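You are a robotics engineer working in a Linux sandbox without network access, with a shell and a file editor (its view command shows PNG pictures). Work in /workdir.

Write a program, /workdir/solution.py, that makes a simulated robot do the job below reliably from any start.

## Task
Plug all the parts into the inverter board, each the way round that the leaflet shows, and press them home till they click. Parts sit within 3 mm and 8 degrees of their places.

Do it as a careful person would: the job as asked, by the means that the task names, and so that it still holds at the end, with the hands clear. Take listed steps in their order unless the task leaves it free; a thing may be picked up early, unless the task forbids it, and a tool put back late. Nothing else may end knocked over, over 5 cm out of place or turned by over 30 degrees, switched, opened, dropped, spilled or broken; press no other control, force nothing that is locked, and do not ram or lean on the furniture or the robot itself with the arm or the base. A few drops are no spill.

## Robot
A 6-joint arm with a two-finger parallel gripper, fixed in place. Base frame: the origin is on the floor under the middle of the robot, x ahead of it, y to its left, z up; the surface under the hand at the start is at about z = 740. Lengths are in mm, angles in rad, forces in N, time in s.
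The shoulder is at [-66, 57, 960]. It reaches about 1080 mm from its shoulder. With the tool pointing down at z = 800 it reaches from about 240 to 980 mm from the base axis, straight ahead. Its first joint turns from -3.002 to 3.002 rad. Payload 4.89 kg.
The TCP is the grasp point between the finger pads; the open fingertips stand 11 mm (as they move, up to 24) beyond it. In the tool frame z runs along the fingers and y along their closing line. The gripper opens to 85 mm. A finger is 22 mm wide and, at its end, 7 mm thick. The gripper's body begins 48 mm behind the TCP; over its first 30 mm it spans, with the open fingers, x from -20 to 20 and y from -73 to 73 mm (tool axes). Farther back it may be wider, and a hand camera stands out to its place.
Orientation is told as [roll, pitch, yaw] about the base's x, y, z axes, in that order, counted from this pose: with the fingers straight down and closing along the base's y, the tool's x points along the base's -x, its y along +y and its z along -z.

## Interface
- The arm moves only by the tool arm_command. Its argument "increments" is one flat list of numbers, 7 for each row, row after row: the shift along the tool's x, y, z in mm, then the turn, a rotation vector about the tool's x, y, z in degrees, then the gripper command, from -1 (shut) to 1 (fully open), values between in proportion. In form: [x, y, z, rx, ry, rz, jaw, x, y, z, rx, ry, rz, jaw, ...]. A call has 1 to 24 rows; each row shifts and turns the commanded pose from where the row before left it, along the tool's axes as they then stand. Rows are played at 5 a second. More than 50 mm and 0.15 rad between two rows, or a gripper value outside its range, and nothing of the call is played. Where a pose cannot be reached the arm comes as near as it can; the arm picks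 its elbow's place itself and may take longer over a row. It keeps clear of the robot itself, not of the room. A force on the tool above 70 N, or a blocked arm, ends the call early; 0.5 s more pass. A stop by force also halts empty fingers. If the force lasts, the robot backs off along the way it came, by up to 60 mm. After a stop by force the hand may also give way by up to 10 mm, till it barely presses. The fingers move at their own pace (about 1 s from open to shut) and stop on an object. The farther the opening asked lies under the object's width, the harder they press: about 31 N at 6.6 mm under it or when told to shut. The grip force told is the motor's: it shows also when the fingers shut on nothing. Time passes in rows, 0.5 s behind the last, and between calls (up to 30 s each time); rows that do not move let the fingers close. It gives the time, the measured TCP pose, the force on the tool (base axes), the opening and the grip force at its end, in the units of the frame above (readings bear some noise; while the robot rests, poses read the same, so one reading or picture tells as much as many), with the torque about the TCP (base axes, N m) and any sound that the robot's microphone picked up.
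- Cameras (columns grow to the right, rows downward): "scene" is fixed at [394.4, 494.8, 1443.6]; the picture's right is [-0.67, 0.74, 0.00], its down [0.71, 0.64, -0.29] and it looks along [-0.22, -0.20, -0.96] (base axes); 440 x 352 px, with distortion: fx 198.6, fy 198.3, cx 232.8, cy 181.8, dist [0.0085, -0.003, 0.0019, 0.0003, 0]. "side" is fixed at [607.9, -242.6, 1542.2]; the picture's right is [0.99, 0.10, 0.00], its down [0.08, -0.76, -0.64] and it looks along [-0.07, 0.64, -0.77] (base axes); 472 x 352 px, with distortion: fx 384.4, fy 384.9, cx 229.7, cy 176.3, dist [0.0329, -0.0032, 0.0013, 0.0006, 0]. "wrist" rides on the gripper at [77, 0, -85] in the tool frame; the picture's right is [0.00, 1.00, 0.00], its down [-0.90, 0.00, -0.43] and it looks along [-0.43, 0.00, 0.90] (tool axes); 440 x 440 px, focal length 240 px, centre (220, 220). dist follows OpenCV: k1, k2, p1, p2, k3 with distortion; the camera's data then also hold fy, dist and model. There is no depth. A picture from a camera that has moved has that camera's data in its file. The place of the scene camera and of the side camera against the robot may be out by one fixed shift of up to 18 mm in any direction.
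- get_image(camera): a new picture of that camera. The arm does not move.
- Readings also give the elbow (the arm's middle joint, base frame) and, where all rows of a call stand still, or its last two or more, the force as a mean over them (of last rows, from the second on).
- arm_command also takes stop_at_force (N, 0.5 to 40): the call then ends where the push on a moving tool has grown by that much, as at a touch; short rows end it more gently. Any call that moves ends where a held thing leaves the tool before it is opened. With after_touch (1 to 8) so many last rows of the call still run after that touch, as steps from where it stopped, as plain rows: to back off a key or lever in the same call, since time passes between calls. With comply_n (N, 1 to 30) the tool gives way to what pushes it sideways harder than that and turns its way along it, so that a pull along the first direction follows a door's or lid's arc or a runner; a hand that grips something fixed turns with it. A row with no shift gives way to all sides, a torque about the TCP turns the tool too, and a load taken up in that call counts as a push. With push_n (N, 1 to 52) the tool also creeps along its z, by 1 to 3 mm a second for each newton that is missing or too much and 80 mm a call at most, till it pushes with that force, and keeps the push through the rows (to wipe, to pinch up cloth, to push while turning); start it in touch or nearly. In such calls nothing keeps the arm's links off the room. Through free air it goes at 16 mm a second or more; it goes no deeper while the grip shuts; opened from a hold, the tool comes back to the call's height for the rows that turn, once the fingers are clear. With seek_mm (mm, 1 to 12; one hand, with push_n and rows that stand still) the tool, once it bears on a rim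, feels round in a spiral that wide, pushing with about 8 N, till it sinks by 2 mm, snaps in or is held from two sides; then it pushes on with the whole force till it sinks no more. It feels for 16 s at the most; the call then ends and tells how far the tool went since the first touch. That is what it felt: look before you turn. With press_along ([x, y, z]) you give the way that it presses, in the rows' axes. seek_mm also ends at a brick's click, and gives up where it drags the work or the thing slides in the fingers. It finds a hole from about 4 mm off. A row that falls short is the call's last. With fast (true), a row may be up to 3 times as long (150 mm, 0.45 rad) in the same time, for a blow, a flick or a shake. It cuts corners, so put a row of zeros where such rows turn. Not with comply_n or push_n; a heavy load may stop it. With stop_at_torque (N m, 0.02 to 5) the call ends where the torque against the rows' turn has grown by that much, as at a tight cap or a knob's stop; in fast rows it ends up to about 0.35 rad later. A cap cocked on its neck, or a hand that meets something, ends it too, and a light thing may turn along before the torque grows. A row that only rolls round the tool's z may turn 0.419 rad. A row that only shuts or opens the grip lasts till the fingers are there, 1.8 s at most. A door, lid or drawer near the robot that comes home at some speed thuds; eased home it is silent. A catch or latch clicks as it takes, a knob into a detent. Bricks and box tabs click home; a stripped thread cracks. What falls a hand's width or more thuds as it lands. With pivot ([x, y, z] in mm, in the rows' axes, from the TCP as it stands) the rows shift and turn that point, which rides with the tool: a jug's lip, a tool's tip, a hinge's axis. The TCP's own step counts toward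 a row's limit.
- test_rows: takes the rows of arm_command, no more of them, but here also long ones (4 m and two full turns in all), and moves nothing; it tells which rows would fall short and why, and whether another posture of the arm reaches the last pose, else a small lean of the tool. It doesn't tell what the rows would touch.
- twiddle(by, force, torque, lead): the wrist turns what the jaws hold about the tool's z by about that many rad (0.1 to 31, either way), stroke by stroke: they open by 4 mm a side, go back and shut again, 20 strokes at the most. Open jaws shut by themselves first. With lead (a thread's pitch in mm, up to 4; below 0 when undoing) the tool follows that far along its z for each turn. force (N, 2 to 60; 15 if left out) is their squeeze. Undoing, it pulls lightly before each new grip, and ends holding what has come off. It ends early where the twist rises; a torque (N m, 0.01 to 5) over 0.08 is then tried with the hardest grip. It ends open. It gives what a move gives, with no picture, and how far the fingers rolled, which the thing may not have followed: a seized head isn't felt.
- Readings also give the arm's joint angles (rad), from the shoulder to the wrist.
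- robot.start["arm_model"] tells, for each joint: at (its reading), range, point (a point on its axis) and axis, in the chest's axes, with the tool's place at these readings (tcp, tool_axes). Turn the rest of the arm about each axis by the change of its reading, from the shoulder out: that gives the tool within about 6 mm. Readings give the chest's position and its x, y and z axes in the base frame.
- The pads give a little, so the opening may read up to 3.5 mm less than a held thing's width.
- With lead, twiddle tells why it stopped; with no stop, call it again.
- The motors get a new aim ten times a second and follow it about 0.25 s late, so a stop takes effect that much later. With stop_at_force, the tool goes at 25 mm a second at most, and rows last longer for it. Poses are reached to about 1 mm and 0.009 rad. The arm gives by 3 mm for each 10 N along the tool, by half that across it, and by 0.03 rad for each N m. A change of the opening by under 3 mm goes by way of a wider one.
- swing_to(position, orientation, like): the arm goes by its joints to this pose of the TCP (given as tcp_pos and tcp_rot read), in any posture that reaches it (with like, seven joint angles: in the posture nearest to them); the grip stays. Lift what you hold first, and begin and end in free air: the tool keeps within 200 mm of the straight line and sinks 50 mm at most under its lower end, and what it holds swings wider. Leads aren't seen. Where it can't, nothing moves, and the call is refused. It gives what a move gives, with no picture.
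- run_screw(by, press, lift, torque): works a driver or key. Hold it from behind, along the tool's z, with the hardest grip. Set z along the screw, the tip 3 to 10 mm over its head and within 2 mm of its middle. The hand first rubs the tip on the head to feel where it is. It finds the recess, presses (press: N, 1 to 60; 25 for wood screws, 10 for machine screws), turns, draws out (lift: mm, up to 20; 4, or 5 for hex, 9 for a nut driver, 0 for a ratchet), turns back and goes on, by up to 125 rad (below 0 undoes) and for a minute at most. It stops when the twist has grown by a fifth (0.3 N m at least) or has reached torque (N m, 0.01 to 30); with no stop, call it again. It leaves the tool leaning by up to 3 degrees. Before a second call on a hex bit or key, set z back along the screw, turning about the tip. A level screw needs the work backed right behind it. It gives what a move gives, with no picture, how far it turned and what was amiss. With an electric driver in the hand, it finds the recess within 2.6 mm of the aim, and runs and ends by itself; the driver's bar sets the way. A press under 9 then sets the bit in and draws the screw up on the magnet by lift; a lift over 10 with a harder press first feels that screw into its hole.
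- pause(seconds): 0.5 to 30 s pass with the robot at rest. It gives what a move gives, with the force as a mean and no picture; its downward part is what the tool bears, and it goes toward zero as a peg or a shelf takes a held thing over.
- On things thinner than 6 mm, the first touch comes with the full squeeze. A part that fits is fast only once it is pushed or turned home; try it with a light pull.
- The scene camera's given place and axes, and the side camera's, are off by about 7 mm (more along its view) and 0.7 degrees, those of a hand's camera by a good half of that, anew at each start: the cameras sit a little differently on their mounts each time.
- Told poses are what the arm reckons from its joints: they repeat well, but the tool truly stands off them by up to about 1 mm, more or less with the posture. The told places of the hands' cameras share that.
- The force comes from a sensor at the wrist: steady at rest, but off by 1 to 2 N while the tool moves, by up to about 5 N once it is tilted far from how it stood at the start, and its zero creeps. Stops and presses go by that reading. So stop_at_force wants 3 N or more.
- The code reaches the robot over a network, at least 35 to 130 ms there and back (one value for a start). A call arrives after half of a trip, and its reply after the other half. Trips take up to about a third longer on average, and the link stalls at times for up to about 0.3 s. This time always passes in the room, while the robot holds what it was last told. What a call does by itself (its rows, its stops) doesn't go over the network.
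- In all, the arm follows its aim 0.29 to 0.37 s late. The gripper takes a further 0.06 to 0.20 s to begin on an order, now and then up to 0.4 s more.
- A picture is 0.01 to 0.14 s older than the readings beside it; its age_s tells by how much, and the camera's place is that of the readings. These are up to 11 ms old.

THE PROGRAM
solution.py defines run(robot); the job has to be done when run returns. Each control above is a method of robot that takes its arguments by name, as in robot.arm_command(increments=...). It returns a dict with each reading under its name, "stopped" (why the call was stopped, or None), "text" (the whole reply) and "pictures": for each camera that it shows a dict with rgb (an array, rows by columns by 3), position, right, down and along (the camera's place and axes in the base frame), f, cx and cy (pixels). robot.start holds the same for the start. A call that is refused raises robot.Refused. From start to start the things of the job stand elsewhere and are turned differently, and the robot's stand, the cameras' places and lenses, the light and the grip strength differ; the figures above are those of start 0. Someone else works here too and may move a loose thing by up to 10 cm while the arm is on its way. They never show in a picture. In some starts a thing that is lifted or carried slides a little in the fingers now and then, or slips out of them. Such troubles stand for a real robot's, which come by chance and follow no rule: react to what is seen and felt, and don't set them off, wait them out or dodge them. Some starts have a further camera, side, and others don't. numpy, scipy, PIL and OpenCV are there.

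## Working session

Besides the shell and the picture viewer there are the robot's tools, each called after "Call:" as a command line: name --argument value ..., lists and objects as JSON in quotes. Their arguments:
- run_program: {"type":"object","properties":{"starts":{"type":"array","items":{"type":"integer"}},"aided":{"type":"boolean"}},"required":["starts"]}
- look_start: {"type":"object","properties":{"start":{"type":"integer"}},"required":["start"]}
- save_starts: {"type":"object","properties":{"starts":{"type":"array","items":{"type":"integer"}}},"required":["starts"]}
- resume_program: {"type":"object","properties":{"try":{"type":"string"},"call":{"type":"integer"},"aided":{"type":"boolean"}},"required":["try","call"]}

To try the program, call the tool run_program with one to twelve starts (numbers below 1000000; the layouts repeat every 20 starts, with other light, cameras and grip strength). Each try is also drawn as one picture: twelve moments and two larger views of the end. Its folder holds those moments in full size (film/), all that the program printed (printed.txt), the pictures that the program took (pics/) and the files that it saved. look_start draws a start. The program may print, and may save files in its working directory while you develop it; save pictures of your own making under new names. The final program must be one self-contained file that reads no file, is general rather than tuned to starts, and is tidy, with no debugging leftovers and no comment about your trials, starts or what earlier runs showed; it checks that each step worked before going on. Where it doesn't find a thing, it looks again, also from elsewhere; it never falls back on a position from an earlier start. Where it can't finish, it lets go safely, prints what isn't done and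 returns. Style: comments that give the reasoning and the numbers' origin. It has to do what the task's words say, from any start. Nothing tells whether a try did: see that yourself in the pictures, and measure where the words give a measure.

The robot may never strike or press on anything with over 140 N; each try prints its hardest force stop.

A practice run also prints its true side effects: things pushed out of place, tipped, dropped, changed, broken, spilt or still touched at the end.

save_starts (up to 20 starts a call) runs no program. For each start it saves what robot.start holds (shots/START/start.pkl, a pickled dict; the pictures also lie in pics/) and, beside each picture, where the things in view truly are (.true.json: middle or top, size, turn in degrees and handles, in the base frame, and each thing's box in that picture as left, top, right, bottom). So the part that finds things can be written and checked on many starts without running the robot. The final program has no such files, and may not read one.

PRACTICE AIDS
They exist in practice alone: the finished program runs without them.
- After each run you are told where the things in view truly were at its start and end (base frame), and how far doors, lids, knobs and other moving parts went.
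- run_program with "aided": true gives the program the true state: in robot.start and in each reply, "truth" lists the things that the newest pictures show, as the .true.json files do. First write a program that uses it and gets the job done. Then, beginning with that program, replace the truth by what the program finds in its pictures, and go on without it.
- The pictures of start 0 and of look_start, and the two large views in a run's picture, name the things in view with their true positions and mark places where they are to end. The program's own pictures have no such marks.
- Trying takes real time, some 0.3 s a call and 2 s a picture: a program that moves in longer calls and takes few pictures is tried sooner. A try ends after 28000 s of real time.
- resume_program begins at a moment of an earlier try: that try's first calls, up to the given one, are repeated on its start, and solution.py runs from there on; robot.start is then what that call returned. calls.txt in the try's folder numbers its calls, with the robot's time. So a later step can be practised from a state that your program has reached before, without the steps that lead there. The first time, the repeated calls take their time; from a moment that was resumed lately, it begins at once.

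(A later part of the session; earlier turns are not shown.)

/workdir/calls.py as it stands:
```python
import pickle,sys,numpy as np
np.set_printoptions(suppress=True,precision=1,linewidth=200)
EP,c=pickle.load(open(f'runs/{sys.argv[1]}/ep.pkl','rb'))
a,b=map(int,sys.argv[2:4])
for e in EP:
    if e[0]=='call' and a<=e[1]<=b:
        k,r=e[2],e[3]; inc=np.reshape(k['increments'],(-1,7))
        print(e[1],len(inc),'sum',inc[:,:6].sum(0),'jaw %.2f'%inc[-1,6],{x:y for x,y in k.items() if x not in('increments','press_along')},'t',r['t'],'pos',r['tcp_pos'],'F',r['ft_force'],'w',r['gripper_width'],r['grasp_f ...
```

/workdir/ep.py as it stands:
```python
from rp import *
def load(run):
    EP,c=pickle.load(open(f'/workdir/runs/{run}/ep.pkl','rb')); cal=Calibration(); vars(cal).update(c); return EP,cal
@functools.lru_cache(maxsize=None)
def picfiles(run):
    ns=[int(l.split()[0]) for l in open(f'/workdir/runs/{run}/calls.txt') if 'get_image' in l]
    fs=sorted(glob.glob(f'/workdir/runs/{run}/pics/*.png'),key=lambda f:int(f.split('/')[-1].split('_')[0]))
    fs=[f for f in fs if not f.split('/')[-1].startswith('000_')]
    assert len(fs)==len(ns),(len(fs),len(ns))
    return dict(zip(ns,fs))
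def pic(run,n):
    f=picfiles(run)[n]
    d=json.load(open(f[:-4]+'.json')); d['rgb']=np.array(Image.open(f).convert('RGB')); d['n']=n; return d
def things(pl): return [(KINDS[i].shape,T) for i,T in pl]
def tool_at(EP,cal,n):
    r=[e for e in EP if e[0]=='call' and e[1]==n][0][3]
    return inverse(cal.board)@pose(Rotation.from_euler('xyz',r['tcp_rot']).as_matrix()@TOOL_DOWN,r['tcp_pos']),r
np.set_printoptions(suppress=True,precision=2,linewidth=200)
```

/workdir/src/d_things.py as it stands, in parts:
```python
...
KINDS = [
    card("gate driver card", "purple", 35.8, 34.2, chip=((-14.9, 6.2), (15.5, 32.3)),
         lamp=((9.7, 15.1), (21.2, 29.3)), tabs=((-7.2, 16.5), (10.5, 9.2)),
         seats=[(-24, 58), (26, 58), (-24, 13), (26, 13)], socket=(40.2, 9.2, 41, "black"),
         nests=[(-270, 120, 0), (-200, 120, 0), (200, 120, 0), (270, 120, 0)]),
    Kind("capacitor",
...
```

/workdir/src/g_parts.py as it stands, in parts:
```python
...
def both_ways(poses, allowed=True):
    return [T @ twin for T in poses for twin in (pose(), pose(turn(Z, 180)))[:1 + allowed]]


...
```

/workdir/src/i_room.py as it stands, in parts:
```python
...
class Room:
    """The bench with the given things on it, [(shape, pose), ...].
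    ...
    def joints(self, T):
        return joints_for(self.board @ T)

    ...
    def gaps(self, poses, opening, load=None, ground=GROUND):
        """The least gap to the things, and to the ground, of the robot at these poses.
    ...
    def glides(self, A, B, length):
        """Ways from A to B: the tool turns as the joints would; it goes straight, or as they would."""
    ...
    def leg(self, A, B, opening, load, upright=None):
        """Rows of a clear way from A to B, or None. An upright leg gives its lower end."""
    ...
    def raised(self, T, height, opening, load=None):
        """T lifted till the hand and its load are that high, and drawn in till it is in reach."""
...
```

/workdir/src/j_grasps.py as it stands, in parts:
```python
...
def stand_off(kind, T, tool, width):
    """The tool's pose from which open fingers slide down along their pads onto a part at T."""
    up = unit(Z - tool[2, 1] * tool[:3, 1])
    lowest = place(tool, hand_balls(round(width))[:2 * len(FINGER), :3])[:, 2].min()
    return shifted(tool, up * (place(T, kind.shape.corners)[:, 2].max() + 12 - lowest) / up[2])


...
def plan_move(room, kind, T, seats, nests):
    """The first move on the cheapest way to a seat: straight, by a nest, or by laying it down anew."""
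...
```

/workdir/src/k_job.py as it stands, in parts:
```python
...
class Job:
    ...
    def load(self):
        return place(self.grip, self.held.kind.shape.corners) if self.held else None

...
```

```bash
cd /workdir; python3 calls.py 014_start6 156 175 200 | cut -c1-330; grep "final cap" runs/014_start6/log.txt; python3 - <<'E'
import pickle,numpy as np
EP,c=pickle.load(open('/workdir/runs/014_start6/ep.pkl','rb'))
last=None
for e in EP:
    if e[0]=='pic' and e[2]:
        for t in e[2]:
            if 'capac' in t['name'] and np.linalg.norm(np.array(t['centre'])[:2]-(523,303))<12:
                s=(t['centre'],t.get('tilt'),t.get('yaw'),t.get('turn'))
                if s!=last: print(e[1],s); last=s
E
```

```text
157 10 sum [-36.   -0.5  19.7  -1.6   1.    0.6] jaw -1.00 {'stop_at_force': 5.0} t 303.5 pos [538.5, 310.4, 835.3] F [0.4, 2.2, 0.1] w 29.7 27.5  None
159 3 sum [ 0.1  0.4  0.2  0.4  0.3 -0.3] jaw -1.00 {} t 305.0 pos [538.5, 310.4, 835.0] F [0.4, 2.4, 0.6] w 29.7 27.7  None
160 11 sum [-16.1  -0.1   8.8   0.    0.    0. ] jaw -1.00 {'stop_at_force': 6.0} t 306.7 pos [538.7, 310.7, 830.2] F [0.7, 2.2, -1.2] w 29.7 27.4 stopped in row 6: the force on the tool changed by as much as was asked; the commanded pose now lies on the row's line, as far along as the tool got None
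161 1 sum [ 0.  0.  0.  0. -0.  0.] jaw -1.00 {'push_n': 19.0, 'seek_mm': 4} t 319.1 pos [537.4, 311.9, 824.2] F [0.9, 2.7, 1.9] w 29.7 27.3 stopped in row 1: it sank and bears again, or is held from two sides; the commanded pose is now the measured one snap
162 1 sum [ 0.  0.  0.  0.  0. -0.] jaw -1.00 {} t 319.9 pos [537.3, 312.0, 824.2] F [0.7, 1.9, 1.5] w 29.7 26.8  None
163 1 sum [-0.  0. -0.  0.  0. -0.] jaw -0.02 {} t 321.2 pos [537.3, 312.0, 824.2] F [0.9, 2.5, 0.7] w 42.3 0.1  None
164 7 sum [ 29.7   0.  -15.2  -0.    0.   -0. ] jaw -0.02 {} t 323.3 pos [537.5, 311.9, 856.8] F [1.1, 2.7, 0.5] w 42.3 0.0  None
165 3 sum [17.4 -0.  -8.9  0.   0.   0. ] jaw -0.02 {} t 324.6 pos [537.3, 311.8, 876.7] F [1.1, 2.0, 0.4] w 42.3 0.0  None
166 1 sum [ 0.  0. -0.  0. -0. -0.] jaw 1.00 {} t 326.0 pos [537.3, 311.8, 876.7] F [1.2, 1.7, 0.7] w 85.1 0.0  None
167 10 sum [ 88.  152.3  96.9  -3.9 -56.9   6.3] jaw 1.00 {} t 328.7 pos [345.3, 377.4, 843.9] F [0.6, 0.5, 0.0] w 85.1 0.1  None
169 20 sum [ -0.6  39.6  12.6  -2.5  -2.1 141.4] jaw 1.00 {} t 333.8 pos [379.1, 416.3, 827.7] F [0.1, 0.7, 0.7] w 85.1 0.1  None
171 7 sum [-30.3 -71.3 -10.3  -8.5 -24.2 -21. ] jaw 1.00 {} t 336.5 pos [301.4, 409.6, 841.1] F [0.4, 0.1, 0.2] w 85.1 0.1  None
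173 1 sum [ 0.  0. -0. -0.  0.  0.] jaw -0.01 {} t 339.1 pos [301.5, 409.6, 841.1] F [0.5, -0.1, 0.2] w 42.0 0.0  None
174 17 sum [-45.1  48.2   5.2  -4.4  30.6 -77. ] jaw -0.01 {} t 343.2 pos [369.2, 395.8, 830.8] F [0.3, 1.2, 0.6] w 42.0 0.0  None
  final capacitor [3917 0.64 -0.00] [1244 828]
  final capacitor [5383 0.82 0.26] [3153 1448]
  final capacitor [4166 0.82 0.29] [2451 1119]
156 ([524.0, 302.0, 853.0], 0, -44.0, None)
158 ([524.0, 302.0, 812.0], 0, -45.0, None)
168 ([523.0, 303.0, 803.0], 0, -45.0, None)
449 ([521.0, 305.0, 805.0], 7, -45.0, None)
```

```bash
cd /workdir; awk '/^green terminal/{c++} c>=1' runs/014_start6/log.txt | cut -c1-190 | head -40;  python3 calls.py 014_start6 440 468 60 | cut -c1-230
```

```text
green terminal block 766
  fit 1 [39.0 166 14.5] [-0.02 0.01 1.00] dbt,lead,str [0.92 25.0 2.42]
  fit 2 [38.9 166 14.9] [-0.01 0.01 1.00] dbt,lead,str [0.19 357 2.35]
  fit 3 [38.8 165 14.8] [-0.00 0.01 1.00] dbt,lead,str [0.15 375 2.31]
      #419 truth-inspected [0.25 0.17 0.18] tilt 0/0
  plan seat [55.0 -72.0 41.0] 4.1 16.7 [6.0 6.0] lean [0.00 0.00]
  last look [0.08 0.16 0.04 -0.16 -0.08 -0.01] [0.84 0.95 0.79]
  at part False [-0.15 -0.26 0.39]
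  width 17.1 16.7 [0.07 0.07 0.20]
    held [-0.24 0.31 0.27 -0.18 -0.54 -0.07] [1.32 0.84 0.84 1.25 1.15] [2639 0.88 0.47]
      #429 truth-expected [-0.74 0.00 0.72] tilt 0/0 | -result [-0.98 -0.31 0.99] tilt 0/1
    held [0.11 -0.01 -0.23 -0.01 0.01 -0.19] [1.02 0.56 0.56 0.96 0.90] [2656 0.90 0.20]
      #431 truth-expected [-0.66 -0.61 0.19] tilt 1/1 | -result [-0.55 -0.60 -0.04] tilt 1/1
  lined up shift [0.35 0.40 0.13] off [-0.45 -0.57 0.30 -0.04 0.02 0.13] aim-tool [-0.03 0.13 -0.20]
  before touch [0.13 -0.20 11.2 -0.05 0.07 0.17]
  touch True False [0.05 1.17 6.1 0.24 -0.16 0.29] [0.07 0.07 0.40]
  seek stopped in row 1: it sank and bears again, or is held from two sides; the commanded pose i True [-0.28 1.50 0.19 -1.72 -1.87 0.16] [0.42 0.99 0.40]
orange terminal block 820
  fit 1 [-173 -75.0 16.2] [-0.03 -0.02 1.00] dbt,lead,str [1.20 121 2.57]
  fit 2 [-173 -74.4 14.5] [-0.02 -0.01 1.00] dbt,lead,str [0.21 170 2.43]
  fit 3 [-173 -74.3 14.6] [-0.01 -0.02 1.00] dbt,lead,str [0.15 283 2.26]
      #445 truth-inspected [-0.45 -0.35 0.28] tilt 0/1
  plan seat [-112 -73.0 41.0] 4.3 20.2 [6.0 6.0] lean [1.00 0.00]
  last look [0.17 0.12 -0.07 0.37 -0.23 0.23] [0.95 0.92 0.76]
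  at part False [-0.21 -0.12 -0.17]
  width 20.4 20.2 [-0.28 0.14 0.30]
    held [-0.62 0.23 0.67 -0.07 1.19 0.09] [1.62 1.04 1.03 1.57 1.58] [2120 0.87 0.69]
      #457 truth-expected [0.12 0.66 0.49] tilt 1/0 | -result [-0.12 1.28 1.17] tilt 1/1
    held [-0.11 0.07 0.29 -0.11 1.27 0.21] [1.30 0.76 0.77 1.24 1.22] [2118 0.77 0.41]
      #459 truth-expected [0.16 0.97 0.72] tilt 0/1 | -result [0.09 1.08 1.01] tilt 0/1
  lined up shift [0.42 -0.25 0.23] off [-0.32 -0.09 -0.93 1.21 -0.02 -0.30] aim-tool [-0.08 0.32 0.42]
  before touch [-0.81 -0.01 11.5 0.16 0.24 -0.30]
  touch True False [-0.34 0.27 4.2 0.16 0.19 -0.18] [-0.14 0.57 -1.00]
  pushed False 0.8960498877092462 [-1.56 -2.69 11.9]
  pushed True 5.395643725784424 [-0.78 -2.62 11.5]
  final gate driver card [2628 0.86 0.38] [210 -595]
  final gate driver card [2050 0.65 0.23] [164 -149]
  final gate driver card [2525 0.77 0.20] [202 -371]
  final gate driver card [2285 0.79 0.36] [183 -382]
  final current sensor [2771 0.85 0.57] [613 300]
440 7 sum [188.1 -46.2  39.8  -8.    1.5 -15.7] jaw 1.00 {} t 821.7 pos [430.5, 258.7, 838.3] F [0.3, 0.3, -0.2] w 84.8 0.0  None
442 8 sum [77.5 77.   8.6  7.5 -7.5 43.3] jaw 1.00 {} t 824.2 pos [435.2, 370.7, 829.7] F [0.7, 0.0, 0.3] w 84.8 0.1  None
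444 15 sum [-35.   91.9 -11.5  19.7 -21.9  54.2] jaw 1.00 {} t 828.1 pos [524.1, 313.0, 840.2] F [0.3, 0.8, 0.8] w 84.8 0.1  None
446 1 sum [ 0. -0.  0.  0. -0.  0.] jaw -0.24 {} t 830.7 pos [525.4, 312.5, 841.1] F [3.8, -1.4, 2.9] w 33.3 2.8  None
447 24 sum [  27.8  -36.3  -13.3  -22.3    2.1 -161.3] jaw -0.24 {} t 836.4 pos [444.1, 331.0, 870.6] F [0.2, 0.2, 0.2] w 32.5 0.0  None
448 7 sum [ 3.6  3.1 57.9 -0.3 -1.5 -7.8] jaw -0.24 {} t 838.5 pos [440.3, 332.2, 812.9] F [-0.1, 0.0, 0.1] w 32.5 0.1  None
450 3 sum [ 0.2  0.2 -0.2  0.1 -0.4 -0.2] jaw -0.24 {} t 839.8 pos [440.2, 332.1, 812.9] F [-0.1, 0.2, -0.2] w 32.5 0.1  None
451 6 sum [ 0.7 -0.1 24.5  0.   0.  -0. ] jaw -0.24 {'stop_at_force': 5.0} t 841.7 pos [439.8, 331.7, 788.4] F [-0.3, -0.2, 0.2] w 32.5 0.1  None
452 1 sum [-0.  0.  0.  0. -0. -0.] jaw -0.71 {} t 843.6 pos [439.7, 331.7, 788.4] F [-0.1, 0.3, 0.3] w 20.4 21.8  None
453 1 sum [-0.  0.  0.  0. -0. -0.] jaw -1.00 {} t 844.4 pos [439.7, 331.7, 788.4] F [-0.2, 0.2, 0.5] w 20.4 21.9  None
454 6 sum [ -0.4  -0.2 -18.5   0.   -0.   -0. ] jaw -1.00 {} t 846.3 pos [439.6, 331.7, 806.5] F [0.0, 0.2, 0.0] w 20.4 21.7  None
455 24 sum [-40.3  -5.6 -65.8   0.8   0.5 159.5] jaw -1.00 {} t 851.8 pos [480.8, 294.2, 872.8] F [-0.5, 0.3, -0.3] w 20.4 22.0  None
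456 6 sum [-1.   5.5 -1.4  0.1 -0.1 15.9] jaw -1.00 {} t 853.7 pos [484.5, 290.5, 874.5] F [-0.1, 0.6, 0.0] w 20.4 22.2  None
458 10 sum [ 1.5 -0.  41.4  0.1 -1.2  0.1] jaw -1.00 {'stop_at_force': 5.0} t 856.5 pos [485.1, 290.9, 832.7] F [-0.3, 0.3, 0.3] w 20.4 22.2  None
460 3 sum [ 0.6  0.4 -0.7  0.1 -1.3 -0.2] jaw -1.00 {} t 857.9 pos [485.4, 291.3, 833.6] F [-0.1, 0.2, 0.2] w 20.4 22.1  None
461 12 sum [ 0.9  0.1 20.5  0.  -0.  -0. ] jaw -1.00 {'stop_at_force': 6.0} t 859.8 pos [485.9, 291.2, 826.3] F [0.3, 0.5, -1.0] w 20.4 22.3 stopped in row 6: the force on the tool changed by as much a None
462 5 sum [ 0.3  0.   7.   0.   0.  -0. ] jaw -1.00 {'stop_at_force': 30.0} t 861.4 pos [485.9, 291.5, 825.4] F [-3.0, -0.8, 11.9] w 20.4 21.7  None
463 3 sum [ 0.2  0.   4.  -0.   0.   0. ] jaw -1.00 {'stop_at_force': 30.0} t 862.7 pos [486.2, 291.1, 820.9] F [-2.4, -1.3, 11.5] w 20.4 21.6  snap
464 1 sum [-0.1  0.3 -5.6  0.1 -0.   0.1] jaw -1.00 {} t 863.6 pos [486.1, 291.1, 820.9] F [0.5, 0.8, -2.0] w 20.4 21.9  None
465 1 sum [ 0. -0. -0.  0. -0.  0.] jaw -0.24 {} t 864.8 pos [486.1, 291.0, 822.1] F [0.0, 1.0, 0.1] w 32.5 0.1  None
466 6 sum [ -1.    0.  -24.7   0.   -0.    0. ] jaw -0.24 {} t 866.7 pos [485.9, 291.0, 846.7] F [0.5, 0.5, 0.2] w 32.5 0.1  None
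467 4 sum [ -1.5  -0.2 -35.1  -0.    0.    0. ] jaw -0.24 {} t 868.1 pos [486.1, 290.9, 881.3] F [0.1, 0.3, -0.1] w 32.5 0.1  None
468 1 sum [ 0. -0. -0. -0.  0.  0.] jaw 1.00 {} t 869.8 pos [486.0, 290.9, 881.7] F [-0.2, 0.4, -0.1] w 85.1 0.0  None
```

```bash
cd /workdir; export OMP_NUM_THREADS=1; cat > disturb.py <<'E'
import pickle,numpy as np,glob,sys
# lists parts that moved between two sightings although the hand held nothing near them
for run in sorted(sum((glob.glob(f'runs/{a}_start*') for a in sys.argv[1:]),[])):
    EP,c=pickle.load(open(run+'/ep.pkl','rb')); B=np.linalg.inv(c['board']); seen=[]; grips=[]
    for e in EP:
        if e[0]=='call':
            r=e[3]
            if r['grasp_force']>8 and r['gripper_width']>4: grips.append((e[1],np.array(r['tcp_pos'])))
            elif 1<r['grasp_force'] and r['gripper_width']>4 and e[2]['increments'][6]>-1: print(run[5:],e[1],'light grip',r['grasp_force'],r['gripper_width'],r['ft_force'])
        if e[0]=='pic' and e[2]:
            for t in e[2]:
                if 'main board' in t['name'] or 'tilt' not in t: continue
                p=np.array(t['centre']); old=[s for s in seen if s['name']==t['name'] and np.linalg.norm(s['p']-p)<14]
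                if not old: seen.append(dict(name=t['name'],p=p,tilt=t['tilt'],yaw=t.get('yaw',0),n=e[1])); continue
                s=min(old,key=lambda s:np.linalg.norm(s['p']-p))
                if (np.linalg.norm(s['p']-p)>1.8 or abs(s['tilt']-t['tilt'])>2) and not any(s['n']-2<=n<=e[1] and np.linalg.norm(g-p)<42 for n,g in grips):
                    print(run[5:],s['n'],e[1],t['name'],(B[:3,:3]@p+B[:3,3]).round(),p-s['p'],s['tilt'],t['tilt'])
                s.update(p=p,tilt=t['tilt'],n=e[1])
E
python3 disturb.py 013 014 | head -50
```

```text
013_start10 116 124 yellow fuse [-404.    1.    2.] [-1.  0.  0.] 93 96
013_start10 143 155 yellow fuse [-199.   75.    9.] [1. 0. 1.] 98 90
013_start10 213 219 yellow fuse [-199.   76.    8.] [ 0.  1. -1.] 90 98
013_start3 53 55 round capacitor [-199.  190.   17.] [-2.  0.  0.] 90 90
013_start3 346 352 black relay [158. 183.  17.] [ 5.  9. -2.] 0 34
014_start11 512 519 green terminal block [ 55. -71.  49.] [-1.  1. -2.] 8 0
014_start14 206 208 yellow fuse [-408.  -58.    0.] [0. 0. 0.] 78 81
014_start6 446 light grip 2.8 33.3 [3.8, -1.4, 2.9]
014_start6 445 449 round capacitor [-97. -36.  58.] [-2.  2.  2.] 0 7
```

```bash
cd /workdir; grep -l "not in" runs/014_start*/log.txt; f=$(grep -l "not in \[" runs/014_start*/log.txt); grep -B22 -A12 "not in \[" $f | cut -c1-190; grep -B8 -A3 "no clear way" runs/014_start14/log.txt | cut -c1-170 | head -30
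```

```text
runs/014_start11/log.txt
runs/014_start8/log.txt
  width 16.7 16.7 [-1.35 0.77 -0.50]
    held [0.74 0.16 0.03 0.15 -0.01 0.11] [0.51 0.50 0.49 0.48 0.40] [2407 0.69 0.10]
      #483 truth-expected [-1.34 -0.39 -7.8] tilt 1/0 | -result [-0.61 -0.55 -7.8] tilt 1/0
  touched early 5.859294099504311
    held [0.19 0.14 0.27 0.34 0.41 -0.37] [0.52 0.49 0.49 0.43 0.31] [2407 0.74 0.04]
      #486 truth-expected [0.10 -0.25 -8.0] tilt 1/1 | -result [0.29 -0.39 -7.7] tilt 1/1
  lined up shift [0.32 0.30 0.05] off [-0.41 0.59 6.0 -0.34 0.46 0.36] aim-tool [-0.25 -0.35 0.43]
  touched early 5.739261404337327
    held [1.42 -0.24 2.71 0.22 0.18 -0.38] [0.51 0.53 0.53 0.45 0.34] [2332 0.84 0.14]
      #489 truth-expected [-0.47 -0.92 -7.0] tilt 2/1 | -result [0.94 -0.72 -4.3] tilt 2/1
  lined up shift [0.48 0.33 0.22] off [-1.92 0.21 3.4 -0.04 0.35 0.44] aim-tool [-0.64 -0.24 0.45]
  touched early 4.17091576899265
    held [-0.03 -0.16 2.43 -0.18 -0.64 0.21] [0.80 0.86 0.86 0.66 0.64] [2246 0.92 0.22]
      #492 truth-expected [0.86 -0.25 -4.9] tilt 1/1 | -result [0.84 -0.12 -2.45] tilt 1/1
  lined up shift [0.42 0.36 0.26] off [-1.01 0.31 2.59 0.21 0.00 -0.09] aim-tool [-0.43 -0.49 0.10]
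  before touch [-0.67 0.11 11.4 -0.04 0.55 0.01]
  touch True False [-1.20 0.10 8.5 -0.04 0.50 0.18] [-1.77 0.77 -1.30]
  seek None False [1.67 0.46 1.40 0.02 0.44 -0.68] [-2.40 -0.85 6.2]
  pushed False 1.0948869980170102 [-1.55 -1.69 16.8]
  pushed False 5.497456398452684 [-1.97 -3.8 16.7]
    held [-0.79 0.25 0.85 0.04 0.79 -0.08] [0.71 0.53 0.54 0.73 0.63] [2324 0.89 0.15]
      #500 truth-expected [-1.11 -0.47 0.64] tilt 8/1 | -result [-1.90 -0.71 1.49] tilt 8/2
  not in [3.0 0.88 0.15 0.05 1.25 -1.53]
  holds
green terminal block 1029
  fit 1 [55.1 -70.7 52.3] [-0.12 0.02 0.99] dbt,lead,str [1.59 4.2 2.02]
  fit 2 [56.6 -71.2 49.4] [-0.13 -0.02 0.99] dbt,lead,str [0.30 388 2.19]
  fit 3 [56.9 -70.7 49.7] [-0.13 0.03 0.99] dbt,lead,str [0.20 504 2.05]
      #512 truth-inspected [-0.23 -0.81 -0.66] tilt 8/8
  pressed True [-1.95 0.75 1.25]
orange terminal block 1053
  fit 1 [-405 82.2 7.3] [0.02 0.01 1.00] dbt,lead,str [1.36 48.2 2.44]
  fit 2 [-405 82.3 6.7] [0.02 -0.01 1.00] dbt,lead,str [0.25 143 2.42]
  fit 3 [-405 82.2 6.9] [0.02 -0.01 1.00] dbt,lead,str [0.18 197 2.41]
      #524 truth-inspected [-0.97 -0.39 -0.04] tilt 0/2
  touch True False [-0.22 -0.78 5.3 -0.10 0.01 -0.21] [-0.60 -1.10 -2.00]
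  seek stopped in row 1: it sank and bears again, or is held from two sides; the commanded pose i True [0.09 -0.75 0.61 -2.62 0.60 -0.33] [-1.70 -1.80 1.00]
ring choke 486
  fit 1 [342 -97.7 8.0] [-0.00 -1.00 -0.05] dbt,lead,str [1.13 120 2.40]
  fit 2 [342 -98.8 9.6] [0.00 -1.00 -0.05] dbt,lead,str [0.22 599 2.40]
  fit 3 [342 -98.8 9.8] [0.00 -1.00 -0.05] dbt,lead,str [0.16 855 2.38]
      #252 truth-inspected [0.20 0.55 -0.81] tilt 93/93
  plan seat [95.0 55.0 39.0] 10.7 38.0 [6.0 6.0] lean [48.0 47.0]
ring choke: there is no clear way; looking again.
ring choke 503
  fit 1 [341 -99.4 8.0] [0.02 -1.00 -0.08] dbt,lead,str [0.73 153 2.43]
  fit 2 [341 -98.7 9.3] [-0.01 1.00 -0.06] dbt,lead,str [0.22 488 2.32]
  fit 3 [341 -98.6 9.4] [-0.01 1.00 -0.06] dbt,lead,str [0.16 1179 2.28]
      #261 truth-inspected [0.40 0.27 -0.42] tilt 93/93
  plan seat [95.0 55.0 39.0] 12.7 38.0 [6.0 6.0] lean [48.0 47.0]
ring choke: there is no clear way; looking again.
ring choke 520
  fit 1 [340 -97.3 6.7] [0.01 1.00 -0.09] dbt,lead,str [0.90 268 2.39]
  fit 2 [342 -98.5 9.3] [0.01 1.00 -0.06] dbt,lead,str [0.21 833 2.36]
  fit 3 [342 -98.5 9.2] [0.01 1.00 -0.06] dbt,lead,str [0.16 1389 2.36]
      #270 truth-inspected [0.32 0.16 -0.20] tilt 93/94
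  plan seat [95.0 55.0 39.0] 13.1 38.0 [6.0 6.0] lean [49.0 47.0]
ring choke: there is no clear way; looking again.
ring choke 537
  fit 1 [340 -99.5 7.8] [0.02 -1.00 -0.07] dbt,lead,str [0.92 132 2.40]
  fit 2 [341 -98.7 9.5] [0.01 1.00 -0.06] dbt,lead,str [0.23 730 2.31]
  fit 3 [341 -98.8 9.3] [-0.00 1.00 -0.06] dbt,lead,str [0.18 1282 2.29]
      #291 truth-inspected [0.57 0.54 -0.34] tilt 93/93
  plan seat [95.0 55.0 39.0] 14.8 38.0 [6.0 6.0] lean [48.0 47.0]
ring choke: there is no clear way; looking again.
```

```bash
cd /workdir; cat src/j_grasps.py; cat test_held.py heldstat.py
```

```text
# ======================================================================================
# Choosing how to hold a part, and where to take it
#
# A hold is the tool's pose in the part's frame. The same hold has to suit the place where the
# part is and the place where it goes: a part that lies on its side is taken with the hand
# leaning one way and plugged in with it leaning the other. Costs are in arbitrary units.
# ======================================================================================

SLACKS = (6.0, 4.0, 2.5)  # how far each open pad may stand off the part, the widest first
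LEAST_GAP = 1.2  # about what the arm and the pictures together may be out by
MOST_LEAN = 63.0  # beyond this the wrist comes too near the table
EASY, DETOUR = 4.0, 3.0  # the costs of an easy move, and of setting a part down and taking it again


class Way:
    """A bearing of the hand on a part: its axes, its opening, the TCP's places and their costs."""

    def __init__(self, axes, width, places, costs):
        self.axes, self.width, self.places, self.costs = axes, width, places, costs


def way_to_hold(kind, axes, closing, xs, ys, zs, grip_cost, frame=pose()):
    """Rates each place of the pads on the gripped faces by the patch that they would bear on."""
    low, high = np.transpose([xs, ys, zs])
    middle, width = (low + high) / 2, (high - low) @ closing
    spreads = [np.linspace(-size / 2, size / 2, math.ceil(size / 1.2) + 1) for size in (high - low) * (1 - closing)]
    face = np.array(list(itertools.product(*spreads))) @ axes
    body = (place(inverse(frame), kind.shape.skin(1.2)[0][:, :3]) - middle) @ axes
    proud = body[np.abs(body[:, 1]) > width / 2 + 0.6]

    def inset(points, x, tip):
        return np.min([PAD_WIDTH / 2 - np.abs(points[:, 0] - x), tip - points[:, 2],
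                       points[:, 2] - tip + PAD_LENGTH], axis=0)

    places, costs = [], []
    for x, depth in itertools.product(range(-12, 13, 3), (3, 4.2, 5.4, 6.6, 8, 10, 12, 14.5, 17, 20, 23)):
        tip = face[:, 2].min() + depth
        insets = inset(face, x, tip)
        # The pads must not meet a wider stretch of the part, nor the part reach the links.
        if insets.max() < 2.4 or (inset(proud, x, tip) > -LEAST_GAP).any() or tip - body[:, 2].min() > 42:
            continue
        patch = face[insets > 1]
        spread = np.sqrt(patch.var(0).sum()) + 0.3
        # A push from a patch that is not over the pins would turn the part between the pads.
        lever = np.linalg.norm(place(frame, middle + axes @ patch.mean(0))[:2] * (1 - closing[:2]))
        places.append(place(frame, middle + axes @ (x, 0, tip - fingertip(width))))
        costs.append(grip_cost + 5 / insets.max() + (5 + lever) / spread + depth / 30)
    return Way(frame[:3, :3] @ axes, width, np.array(places), np.array(costs))


@functools.lru_cache(maxsize=None)
def ways_to_hold(kind):
    ways = []
    for grip, degrees in itertools.product(kind.grips, range(0, 360, 15)):
        closing = grip[0]
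        z = turn(closing, degrees) @ np.roll(closing, 1)
        way = way_to_hold(kind, np.array([np.cross(closing, z), closing, z]).T, *grip)
        if len(way.places):
            for spin in [turn(Z, roll) for roll in range(0, 360, 15 if kind.round else 360)]:
                ways += [Way(spin @ way.axes * flip, way.width, way.places @ spin.T, way.costs)
                         for flip in ((1, 1, 1), (-1, -1, 1))]
    return ways


def stand_off(kind, T, tool, width):
    """The tool's pose from which open fingers slide down along their pads onto a part at T."""
    up = unit(Z - tool[2, 1] * tool[:3, 1])
    lowest = place(tool, hand_balls(round(width))[:2 * len(FINGER), :3])[:, 2].min()
    return shifted(tool, up * (place(T, kind.shape.corners)[:, 2].max() + 12 - lowest) / up[2])


def gap_cost(gaps):
    return np.where(gaps >= LEAST_GAP, 6 / np.clip(gaps, LEAST_GAP, SLACKS[0]), np.inf)


class Stop:
    """A pose at which a part rests or is to rest, and how well the hand gets at it there.

    use: "start", "seat", "nest" or "floor". toll: the cost of the rest of the way to a seat.
    """

    def __init__(self, room, kind, T, use, toll=0.0):
        self.room, self.kind, self.pose, self.use, self.toll = room, kind, T, use, toll
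        self.own = Blocks([(kind.shape, T)])
        self.bearing_cost = functools.cache(self.bearing_cost)
        self.finger_room = functools.cache(self.finger_room)

    def bearing_cost(self, way):
        """What the hand's bearing costs.

        Against it count a lean, a camera that sees the pins' holes from a flat angle, a joint with
        no room left for lining up, and each earlier failure with much the same bearing.
        """
        tool = self.pose @ pose(way.axes, way.places[0])
        lean = np.degrees(np.arccos(np.clip(-tool[2, 2], -1, 1)))
        joints = self.room.joints(tool) if lean < MOST_LEAN else None
        if joints is None:
            return np.inf
        flatness = 1 - unit(tool[:3, :3] @ MOUNT[:3, 3])[2]
        cramped = max(1 - np.min([joints - JOINTS_LOW, JOINTS_HIGH - joints]) / 0.15, 0)
        return ((lean / 50) ** 2 + flatness * (1.5 if self.use in ("seat", "nest") else 0.3) +
                3 * cramped + 2 * self.room.mishaps_at(tool))

    def finger_room(self, way):
        """For each of a way's places: the least gap round the fingers, at the slack that suits best."""
        axes, places = self.pose[:3, :3] @ way.axes, place(self.pose, way.places)

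        def gaps(blocks, slack, far=SLACKS[0]):
            fingers = hand_balls(round(way.width + 2 * slack))[:2 * len(FINGER)]
            points = (places[:, None] + fingers[:, :3] @ axes.T).reshape(-1, 3)
            return blocks.gaps(points, np.tile(fingers[:, 3], len(places)), far).reshape(len(places), -1).min(1)

        shut = np.where(gaps(GROUND, 0, LEAST_GAP) < LEAST_GAP, 0, SLACKS[0])
        if shut.any():
            shut = np.minimum(shut, gaps(self.room.things, 0))
        room, slacks = np.zeros(len(places)), np.full(len(places), SLACKS[0])
        for slack in SLACKS:
            if (np.minimum(shut, slack) > np.maximum(room, LEAST_GAP)).any():
                opened = np.min([shut, gaps(self.room.things, slack), gaps(self.own, slack, slack)], axis=0)
                opened[gaps(GROUND, slack, LEAST_GAP) < LEAST_GAP] = 0
                slacks[opened > room], room = slack, np.maximum(room, opened)
        return room, slacks

    def clearance(self, hold, width, slack):
        """The least gap round the whole robot, as it comes and goes with a hold."""
        tool = self.pose @ hold
        away = stand_off(self.kind, self.pose, tool, width)
        gaps = []
        for opening, end in ((width + 2 * slack, away), (width, shifted(tool, 50 * Z))):
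            things, ground = self.room.gaps([tool, *rows_between(tool, end, 8)], opening)
            gaps.append(things if ground > LEAST_GAP - 0.1 else ground)
        return min(gaps)

    def hidden_share(self, hold):
        points = place(self.pose, self.kind.shape.middle + 8 * ball_of_directions(8))
        return self.room.hidden_share(points, (self.pose @ hold @ MOUNT)[:3, 3])


class Move:
    """Taking a part to a goal with a hold; slacks are those for taking it and for letting it go."""

    def __init__(self, cost=np.inf, goal=None, hold=None, width=0.0, slacks=(0, 0)):
        self.cost, self.goal, self.hold, self.width, self.slacks = cost, goal, hold, width, slacks


def best_move(start, goals, limit=np.inf):
    """The cheapest move from a stop to one of the goals; it has no goal if none is under the limit."""
    best = Move(limit)
    ways = [way for way in ways_to_hold(start.kind) if start.bearing_cost(way) < best.cost]
    # The closer checks take time, so they go to the likeliest first and end when none can win.
    options = [(start.bearing_cost(way) + goal.bearing_cost(way) + goal.toll, way, goal)
               for way in ways for goal in goals]
    for bearings, way, goal in sorted(options, key=lambda option: option[0] + option[1].costs.min()):
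        if bearings + way.costs.min() + 2 * gap_cost(SLACKS[0]) >= best.cost:
            break
        if any(bearings + (way.costs + gap_cost(stop.finger_room(way)[0])).min() + gap_cost(SLACKS[0]) >= best.cost
               for stop in (start, goal)):
            continue
        gaps, slacks = np.transpose([stop.finger_room(way) for stop in (start, goal)], (1, 2, 0))
        costs = bearings + way.costs + gap_cost(gaps).sum(1)
        for i in np.argsort(costs)[:5]:
            if costs[i] >= best.cost:
                break
            hold = pose(way.axes, way.places[i])
            clear = [stop.clearance(hold, way.width, slack) for stop, slack in zip((start, goal), slacks[i])]
            cost = (bearings + way.costs[i] + gap_cost(np.minimum(gaps[i], clear)).sum() +
                    goal.hidden_share(hold))
            if cost < best.cost:
                best = Move(cost, goal, hold, way.width, slacks[i])
    return best


def free_spots(room, near):
    """Places on the mat with room all round, where the arm reaches well with any lean."""
    spots = np.array([(x, y, 0.0) for x in range(-350, 351, 20) for y in range(-75, 200, 20)])
    free = room.things.gaps(spots + 8 * Z, 0, 75)
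    # Half-way out, the hand can lean toward the base as well as away from it.
    reach = np.linalg.norm((place(room.board, spots) - SHOULDER)[:, :2], axis=1)
    merits = free - 0.15 * np.abs(reach - 560) - 0.02 * np.linalg.norm(spots - near, axis=1)
    return spots[[i for i in np.argsort(-merits) if free[i] > 40]]


def lying_poses(kind, spot):
    """The part on its broad sides, which it won't fall off, in each of twelve headings."""
    heights = [np.ptp(kind.shape.corners @ R[2]) for R in kind.lying]
    return [resting(kind.shape, turn(Z, yaw) @ R, spot) for R, height in zip(kind.lying, heights)
            if height < min(heights) + 4 for yaw in range(0, 360, 30)]


def plan_move(room, kind, T, seats, nests):
    """The first move on the cheapest way to a seat: straight, by a nest, or by laying it down anew."""
    start = Stop(room, kind, T, "start")
    goals = [Stop(room, kind, seat, "seat") for seat in seats]
    best = best_move(start, goals, 40)
    floor = [T for spot in free_spots(room, T[:3, 3])[:1] for T in lying_poses(kind, spot)]
    # What a way by a nest, or by the floor, costs at the least; under that it is not looked for.
    for use, poses, least in (("nest", nests, 12 + DETOUR), ("floor", floor, 13 + DETOUR)):
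        stations = []
        for rest in poses:
            if best.cost <= least:
                break
            station = Stop(room, kind, rest, use)
            first = best_move(start, [station], best.cost - DETOUR - EASY)
            # A nest that can't be reached at once may yet be reached from the floor.
            before = first.cost if first.goal else 2 * EASY + DETOUR if use == "nest" else np.inf
            onward = best_move(Stop(room, kind, rest, "start"), goals, best.cost - before - DETOUR)
            if onward.goal:
                station.toll = DETOUR + onward.cost
                stations.append(station)
                if first.goal:
                    best = first
                    best.cost += station.toll
        goals = goals + stations
    return best


def turned_poses(kind, T, spot):
    """The part at a spot, with the same side up as at T, in each of twelve headings."""
    return [resting(kind.shape, turn(Z, yaw) @ T[:3, :3], spot) for yaw in range(0, 360, 30)]


def plan_removal(room, kind, T, nests, away_from):
    """The cheapest move that gets a part out of the way: into a nest, or to a free spot."""
    spots = [spot for spot in free_spots(room, T[:3, 3]) if np.linalg.norm(spot - away_from) > 130]
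    goals = [Stop(room, kind, nest, "nest") for nest in nests if np.linalg.norm(nest[:3, 3] - away_from) > 110]
    goals += [Stop(room, kind, rest, "floor", 2) for spot in spots[:1]
              for rest in lying_poses(kind, spot) + turned_poses(kind, T, spot)]
    return best_move(Stop(room, kind, T, "start"), goals)


def elbow_room(room, kind, point):
    """How much of the space round a part that lies at a point is free, from 0 to 1."""
    ring = np.array([level(degrees) for degrees in range(0, 360, 20)])
    foot = np.r_[point[:2], floor_under(point)]
    points = np.vstack([foot + ring * (kind.shape.radius + out) + up * Z for out, up in ((0, 7), (12, 7), (20, 25))])
    return np.maximum(room.things.gaps(points, 0, 6), 0).mean() / 6


def plan_nudge(room, kind, T, rng):
    """A push with the shut fingers that slides a part to where it has more room round it.

    Gives the tool's poses at the start and at the end of the push, or None.
    """
    own, fingers = Blocks([(kind.shape, T)]), hand_balls(0)[:2 * len(FINGER)]
    skin, middle = place(T, kind.shape.skin(3.5)[0][:, :3]), place(T, kind.shape.middle)
    steps = np.arange(0, 130, 2.0)

    def swept(blocks, points, radii, along):
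        """The least gap of some balls at each step along a direction."""
        moved = (points + steps[:, None, None] * along).reshape(-1, 3)
        return blocks.gaps(moved, np.resize(radii, len(moved)), 4).reshape(len(steps), -1).min(1)

    def run(clear):
        """How far it stays clear, in mm; negative if it never is."""
        return 2 * (np.argmin(np.r_[clear, False]) - 1)

    options = []
    for degrees in range(0, 360, 15):
        along = level(degrees)
        gaps = swept(room.things, skin + 2 * Z, 0, along)
        slide = min(run(gaps > min(gaps[0], 0) - 1) + 6, 70)
        for _ in range(40):
            lean, aside, share = rng.choice([0, 15, 30]), rng.uniform(-8, 8), rng.random() ** 2
            axes = turn(level(rng.uniform(0, 360)), lean) @ turn(Z, degrees + 90 * rng.integers(2)) @ TOOL_DOWN
            tip = middle - (kind.shape.radius + 25) * along + aside * level(degrees + 90)
            tool = pose(axes, tip - fingertip(0) * axes[:, 2])
            # The fingers' lowest corner goes between the part's foot and its top.
            height = np.interp(share, (0, 1), (skin[:, 2].min() + 2, skin[:, 2].max() - 3))
            tool[2, 3] += height - place(tool, fingers[:, :3])[:, 2].min()
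            balls_there = place(tool, fingers[:, :3]), fingers[:, 3]
            to_own = swept(own, *balls_there, along)
            behind = run(to_own > 2)
            if behind < 0 or to_own.min() > -2:
                continue
            gaps = np.minimum(*(swept(blocks, *balls_there, along) for blocks in (room.things, GROUND)))
            length = min(run(gaps[behind // 2:] > LEAST_GAP) - 4, slide)
            if length >= 6:
                merit = (elbow_room(room, kind, middle + length * along) + length / 400 -
                         0.05 * (share + lean / 30 + abs(aside) / 8))
                options.append((merit, shifted(tool, behind * along), (length + 4) * along))
    for _, tool, shift in sorted(options, key=lambda option: -option[0] + 0.2 * room.mishaps_at(option[1])):
        for start in both_ways([tool]):
            end, above = shifted(start, shift), shifted(start, 60 * Z)
            rows = [*rows_between(above, start, 8), *rows_between(start, end, 8)]
            if min(*room.gaps(rows, 0), swept(own, place(start, fingers[:, :3]), fingers[:, 3], Z).min()) > 1:
                return start, end
    return None
from ep import *
import S
S.log=lambda *a:None
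def variants(kind,view,known,expected,rng):
    shape, axes = kind.shape, view.tool[:3, :3]
    sight = Sight([view], known, place(expected, shape.middle), rng, held=True)
    moves = np.array([np.r_[axes[:, 0], 0, 0, 0], np.r_[axes[:, 2], 0, 0, 0], np.r_[0, 0, 0, axes[:, 1]], np.r_[0, 0, 0, expected[:3, 2] * kind.round]])
    def fitted(T, centre, mm, degrees):
        leeway = moves * np.array([mm, mm, np.radians(degrees), np.radians(6)])[:, None]
        spread = leeway.T @ leeway + np.diag(np.repeat([0.6, np.radians(0.7)], 3) ** 2)
        T, _, edges_met = sight.sharpen(shape, T, (centre, np.linalg.inv(spread)))
        return T, edges_met + sight.score(shape, T[None])[0]/max(sight.support(shape, expected)[0], 600)
    kept=fitted(expected,expected,1,2.5)
    m=place(expected,shape.middle); y=axes[:,1]
    def multi(ds,mm,deg,bonus=0.05):
        F=[fitted(twisted(expected,np.r_[d,y*np.radians(a)],m),expected,mm,deg) for d,a in ds]
        return max([(F[0][0],F[0][1]+bonus),*F[1:]],key=lambda f:f[1])[0]
    A=[(0*Z,0),(-3.5*Z,0),(3.5*axes[:,2],0),(0.7*y,0),(-0.7*y,0)]
    B=A+[(d,a) for d in (-3.5*Z,3.5*axes[:,2]) for a in (-3,3)]
    C=A+[(d*s,0) for d in (-Z,axes[:,2]) for s in (2,5)]
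    return [multi(A,1.5,3),multi(A,2,3),multi(A,2,2),multi(B,1.5,3),multi(B,2,3),multi(C,2,2.5),multi(C+B[5:],2,2.5,0.02)]
rng=np.random.default_rng(0); R=[]
for run in sys.argv[2:]:
    run='013_start'+run; EP,cal=load(run); last=-9
    for e in EP:
        if e[0]=='held':
            first=e[1]-last>6; last=e[1]
            if not first or e[6] is None: continue
            if (run,e[1]) in [('013_start13',n) for n in (42,91,397,422,475)]+[('013_start17',350),('013_start11',550)] or (run=='013_start11' and 43<e[1]<90): continue
            k=KINDS[e[2]]; v=View(pic(run,e[1]),e[3][0][1],cal); true=e[5]; ax=v.tool[:3,:3]
            for slide in (0,1):
                d=(Z if rng.random()<0.5 else -ax[:,2])*rng.uniform(2,5)*slide
                ex=twisted(true,np.r_[d,ax[:,1]*np.radians(rng.uniform(-4,4))*slide],place(true,k.shape.middle))
                out=variants(k,v,things(e[4]),ex,rng)
                tip=-k.pin_length*Z
                R.append((run,e[1],k.name,slide,[(np.linalg.norm((place(T,tip)-place(true,tip))@true[:3,:2]),abs((place(T,tip)-place(true,tip))@true[:3,2]),apart(T,true)[1]) for T in out]))
pickle.dump(R,open(sys.argv[1],'wb'))
import re,glob,numpy as np
for f in sorted(glob.glob('runs/013_start*/log.txt')):
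    kind=None;n=0;bad=[]
    for l in open(f):
        m=re.match(r'^([a-z ]+) \d+$',l)
        if m: kind=m.group(1)
        m=re.search(r'#(\d+) truth-expected \[(.*?)\] tilt (\S+)( \| -result \[(.*?)\] tilt (\S+))?',l)
        if m:
            e=np.array(m.group(2).split(),float); r=np.array(m.group(5).split(),float) if m.group(5) else None; n+=1
            if np.linalg.norm(e)>2.5 or r is None or np.linalg.norm(r)>2.5: bad.append(f"{kind[:5]}#{m.group(1)} e{np.linalg.norm(e):.1f}({m.group(3)}) r{np.linalg.norm(r) if r is not None else -1:.1f}({m.group(6)})")
    print(f.split('/')[1],n,'; '.join(bad))
```

```bash
cd /workdir; export OMP_NUM_THREADS=1; cat > t.py <<'E'
from ep import *
EP,cal=load('014_start14')
e=[e for e in EP if e[0]=='fit' and e[1]==252 and KINDS[e[2]].name=='ring choke'][-1]
k=KINDS[e[2]]; known=things(e[3][1]); T=e[5]['pose']
tool,r=tool_at(EP,cal,251)
room=Room(cal,known)
mv=plan_move(room,k,T,both_ways(k.seats),both_ways(k.nests)); print(mv.cost,mv.goal.use)
room=Room(cal,known+[(k.shape,T)]); op=mv.width+12
goal=stand_off(k,T,T@mv.hold,mv.width); print(goal, room.joints(goal), room.joints(tool), room.gaps([goal],op))
for h in (70, 100, 125, 160, 220, 320):
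    up,over=(room.raised(X_,h,op) for X_ in(tool,goal))
    print(h,over[:3,3],room.joints(over),[l is not None for l in(room.leg(tool,up,op,None,tool),room.leg(up,over,op,None),room.leg(over,goal,op,None,goal))],[room.gaps(p,op) for p in room.glides(up,over,46)],[room.gaps(p,op) for p in room.glides(over,goal,25)])
E
python3 t.py
```

```text
10.674531778601683 seat
[[   0.61   -0.39   -0.69  360.71]
 [  -0.27   -0.92    0.28 -104.38]
 [  -0.74    0.02   -0.67   56.55]
 [   0.      0.      0.      1.  ]] [-1.3   1.    0.99  1.27  1.1  -2.65] [-1.13  0.97  0.87  1.5   1.81  1.71] (np.float64(5.08668147968956), np.float64(24.0))
70 [ 360.71 -104.38   92.9 ] [-1.3   0.96  0.96  1.2   1.1  -2.65] [True, False, True] [(np.float64(0.9540344196861952), np.float64(24.0)), (np.float64(5.086681479689332), np.float64(24.0))] [(np.float64(5.086681479689673), np.float64(24.0)), (np.float64(4.852110817146809), np.float64(24.0))]
100 [ 360.71 -104.38  122.9 ] [-1.3   0.93  0.94  1.15  1.1  -2.65] [True, False, True] [(np.float64(0.9540404573083379), np.float64(24.0)), (np.float64(5.0866814796888775), np.float64(24.0))] [(np.float64(5.086681479689673), np.float64(24.0)), (np.float64(4.377408431682625), np.float64(24.0))]
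125 [ 360.71 -104.38  147.9 ] [-1.3   0.91  0.91  1.1   1.1  -2.65] [True, False, True] [(np.float64(0.9540454915479586), np.float64(24.0)), (np.float64(5.08668147968956), np.float64(24.0))] [(np.float64(5.086681479689673), np.float64(24.0)), (np.float64(3.5471123521232357), np.float64(24.0))]
160 [ 360.71 -104.38  182.9 ] [-1.3   0.89  0.86  1.03  1.1  -2.65] [True, False, True] [(np.float64(0.954052543894818), np.float64(24.0)), (np.float64(5.086681479689219), np.float64(24.0))] [(np.float64(5.086681479689673), np.float64(24.0)), (np.float64(2.0474041277745982), np.float64(24.0))]
220 [ 360.71 -104.38  242.9 ] [-1.3   0.87  0.75  0.89  1.1  -2.65] [True, False, True] [(np.float64(0.9540646456031254), np.float64(24.0)), (np.float64(5.086681479689332), np.float64(24.0))] [(np.float64(5.086681479689673), np.float64(24.0)), (np.float64(-2.014306426039866), np.float64(24.0))]
320 [ 360.71 -104.38  342.9 ] [-1.3   0.91  0.4   0.6   1.1  -2.65] [True, False, True] [(np.float64(5.086681479689219), np.float64(24.0))] [(np.float64(5.086681479689673), np.float64(24.0)), (np.float64(-16.12813913093987), np.float64(24.0))]
```

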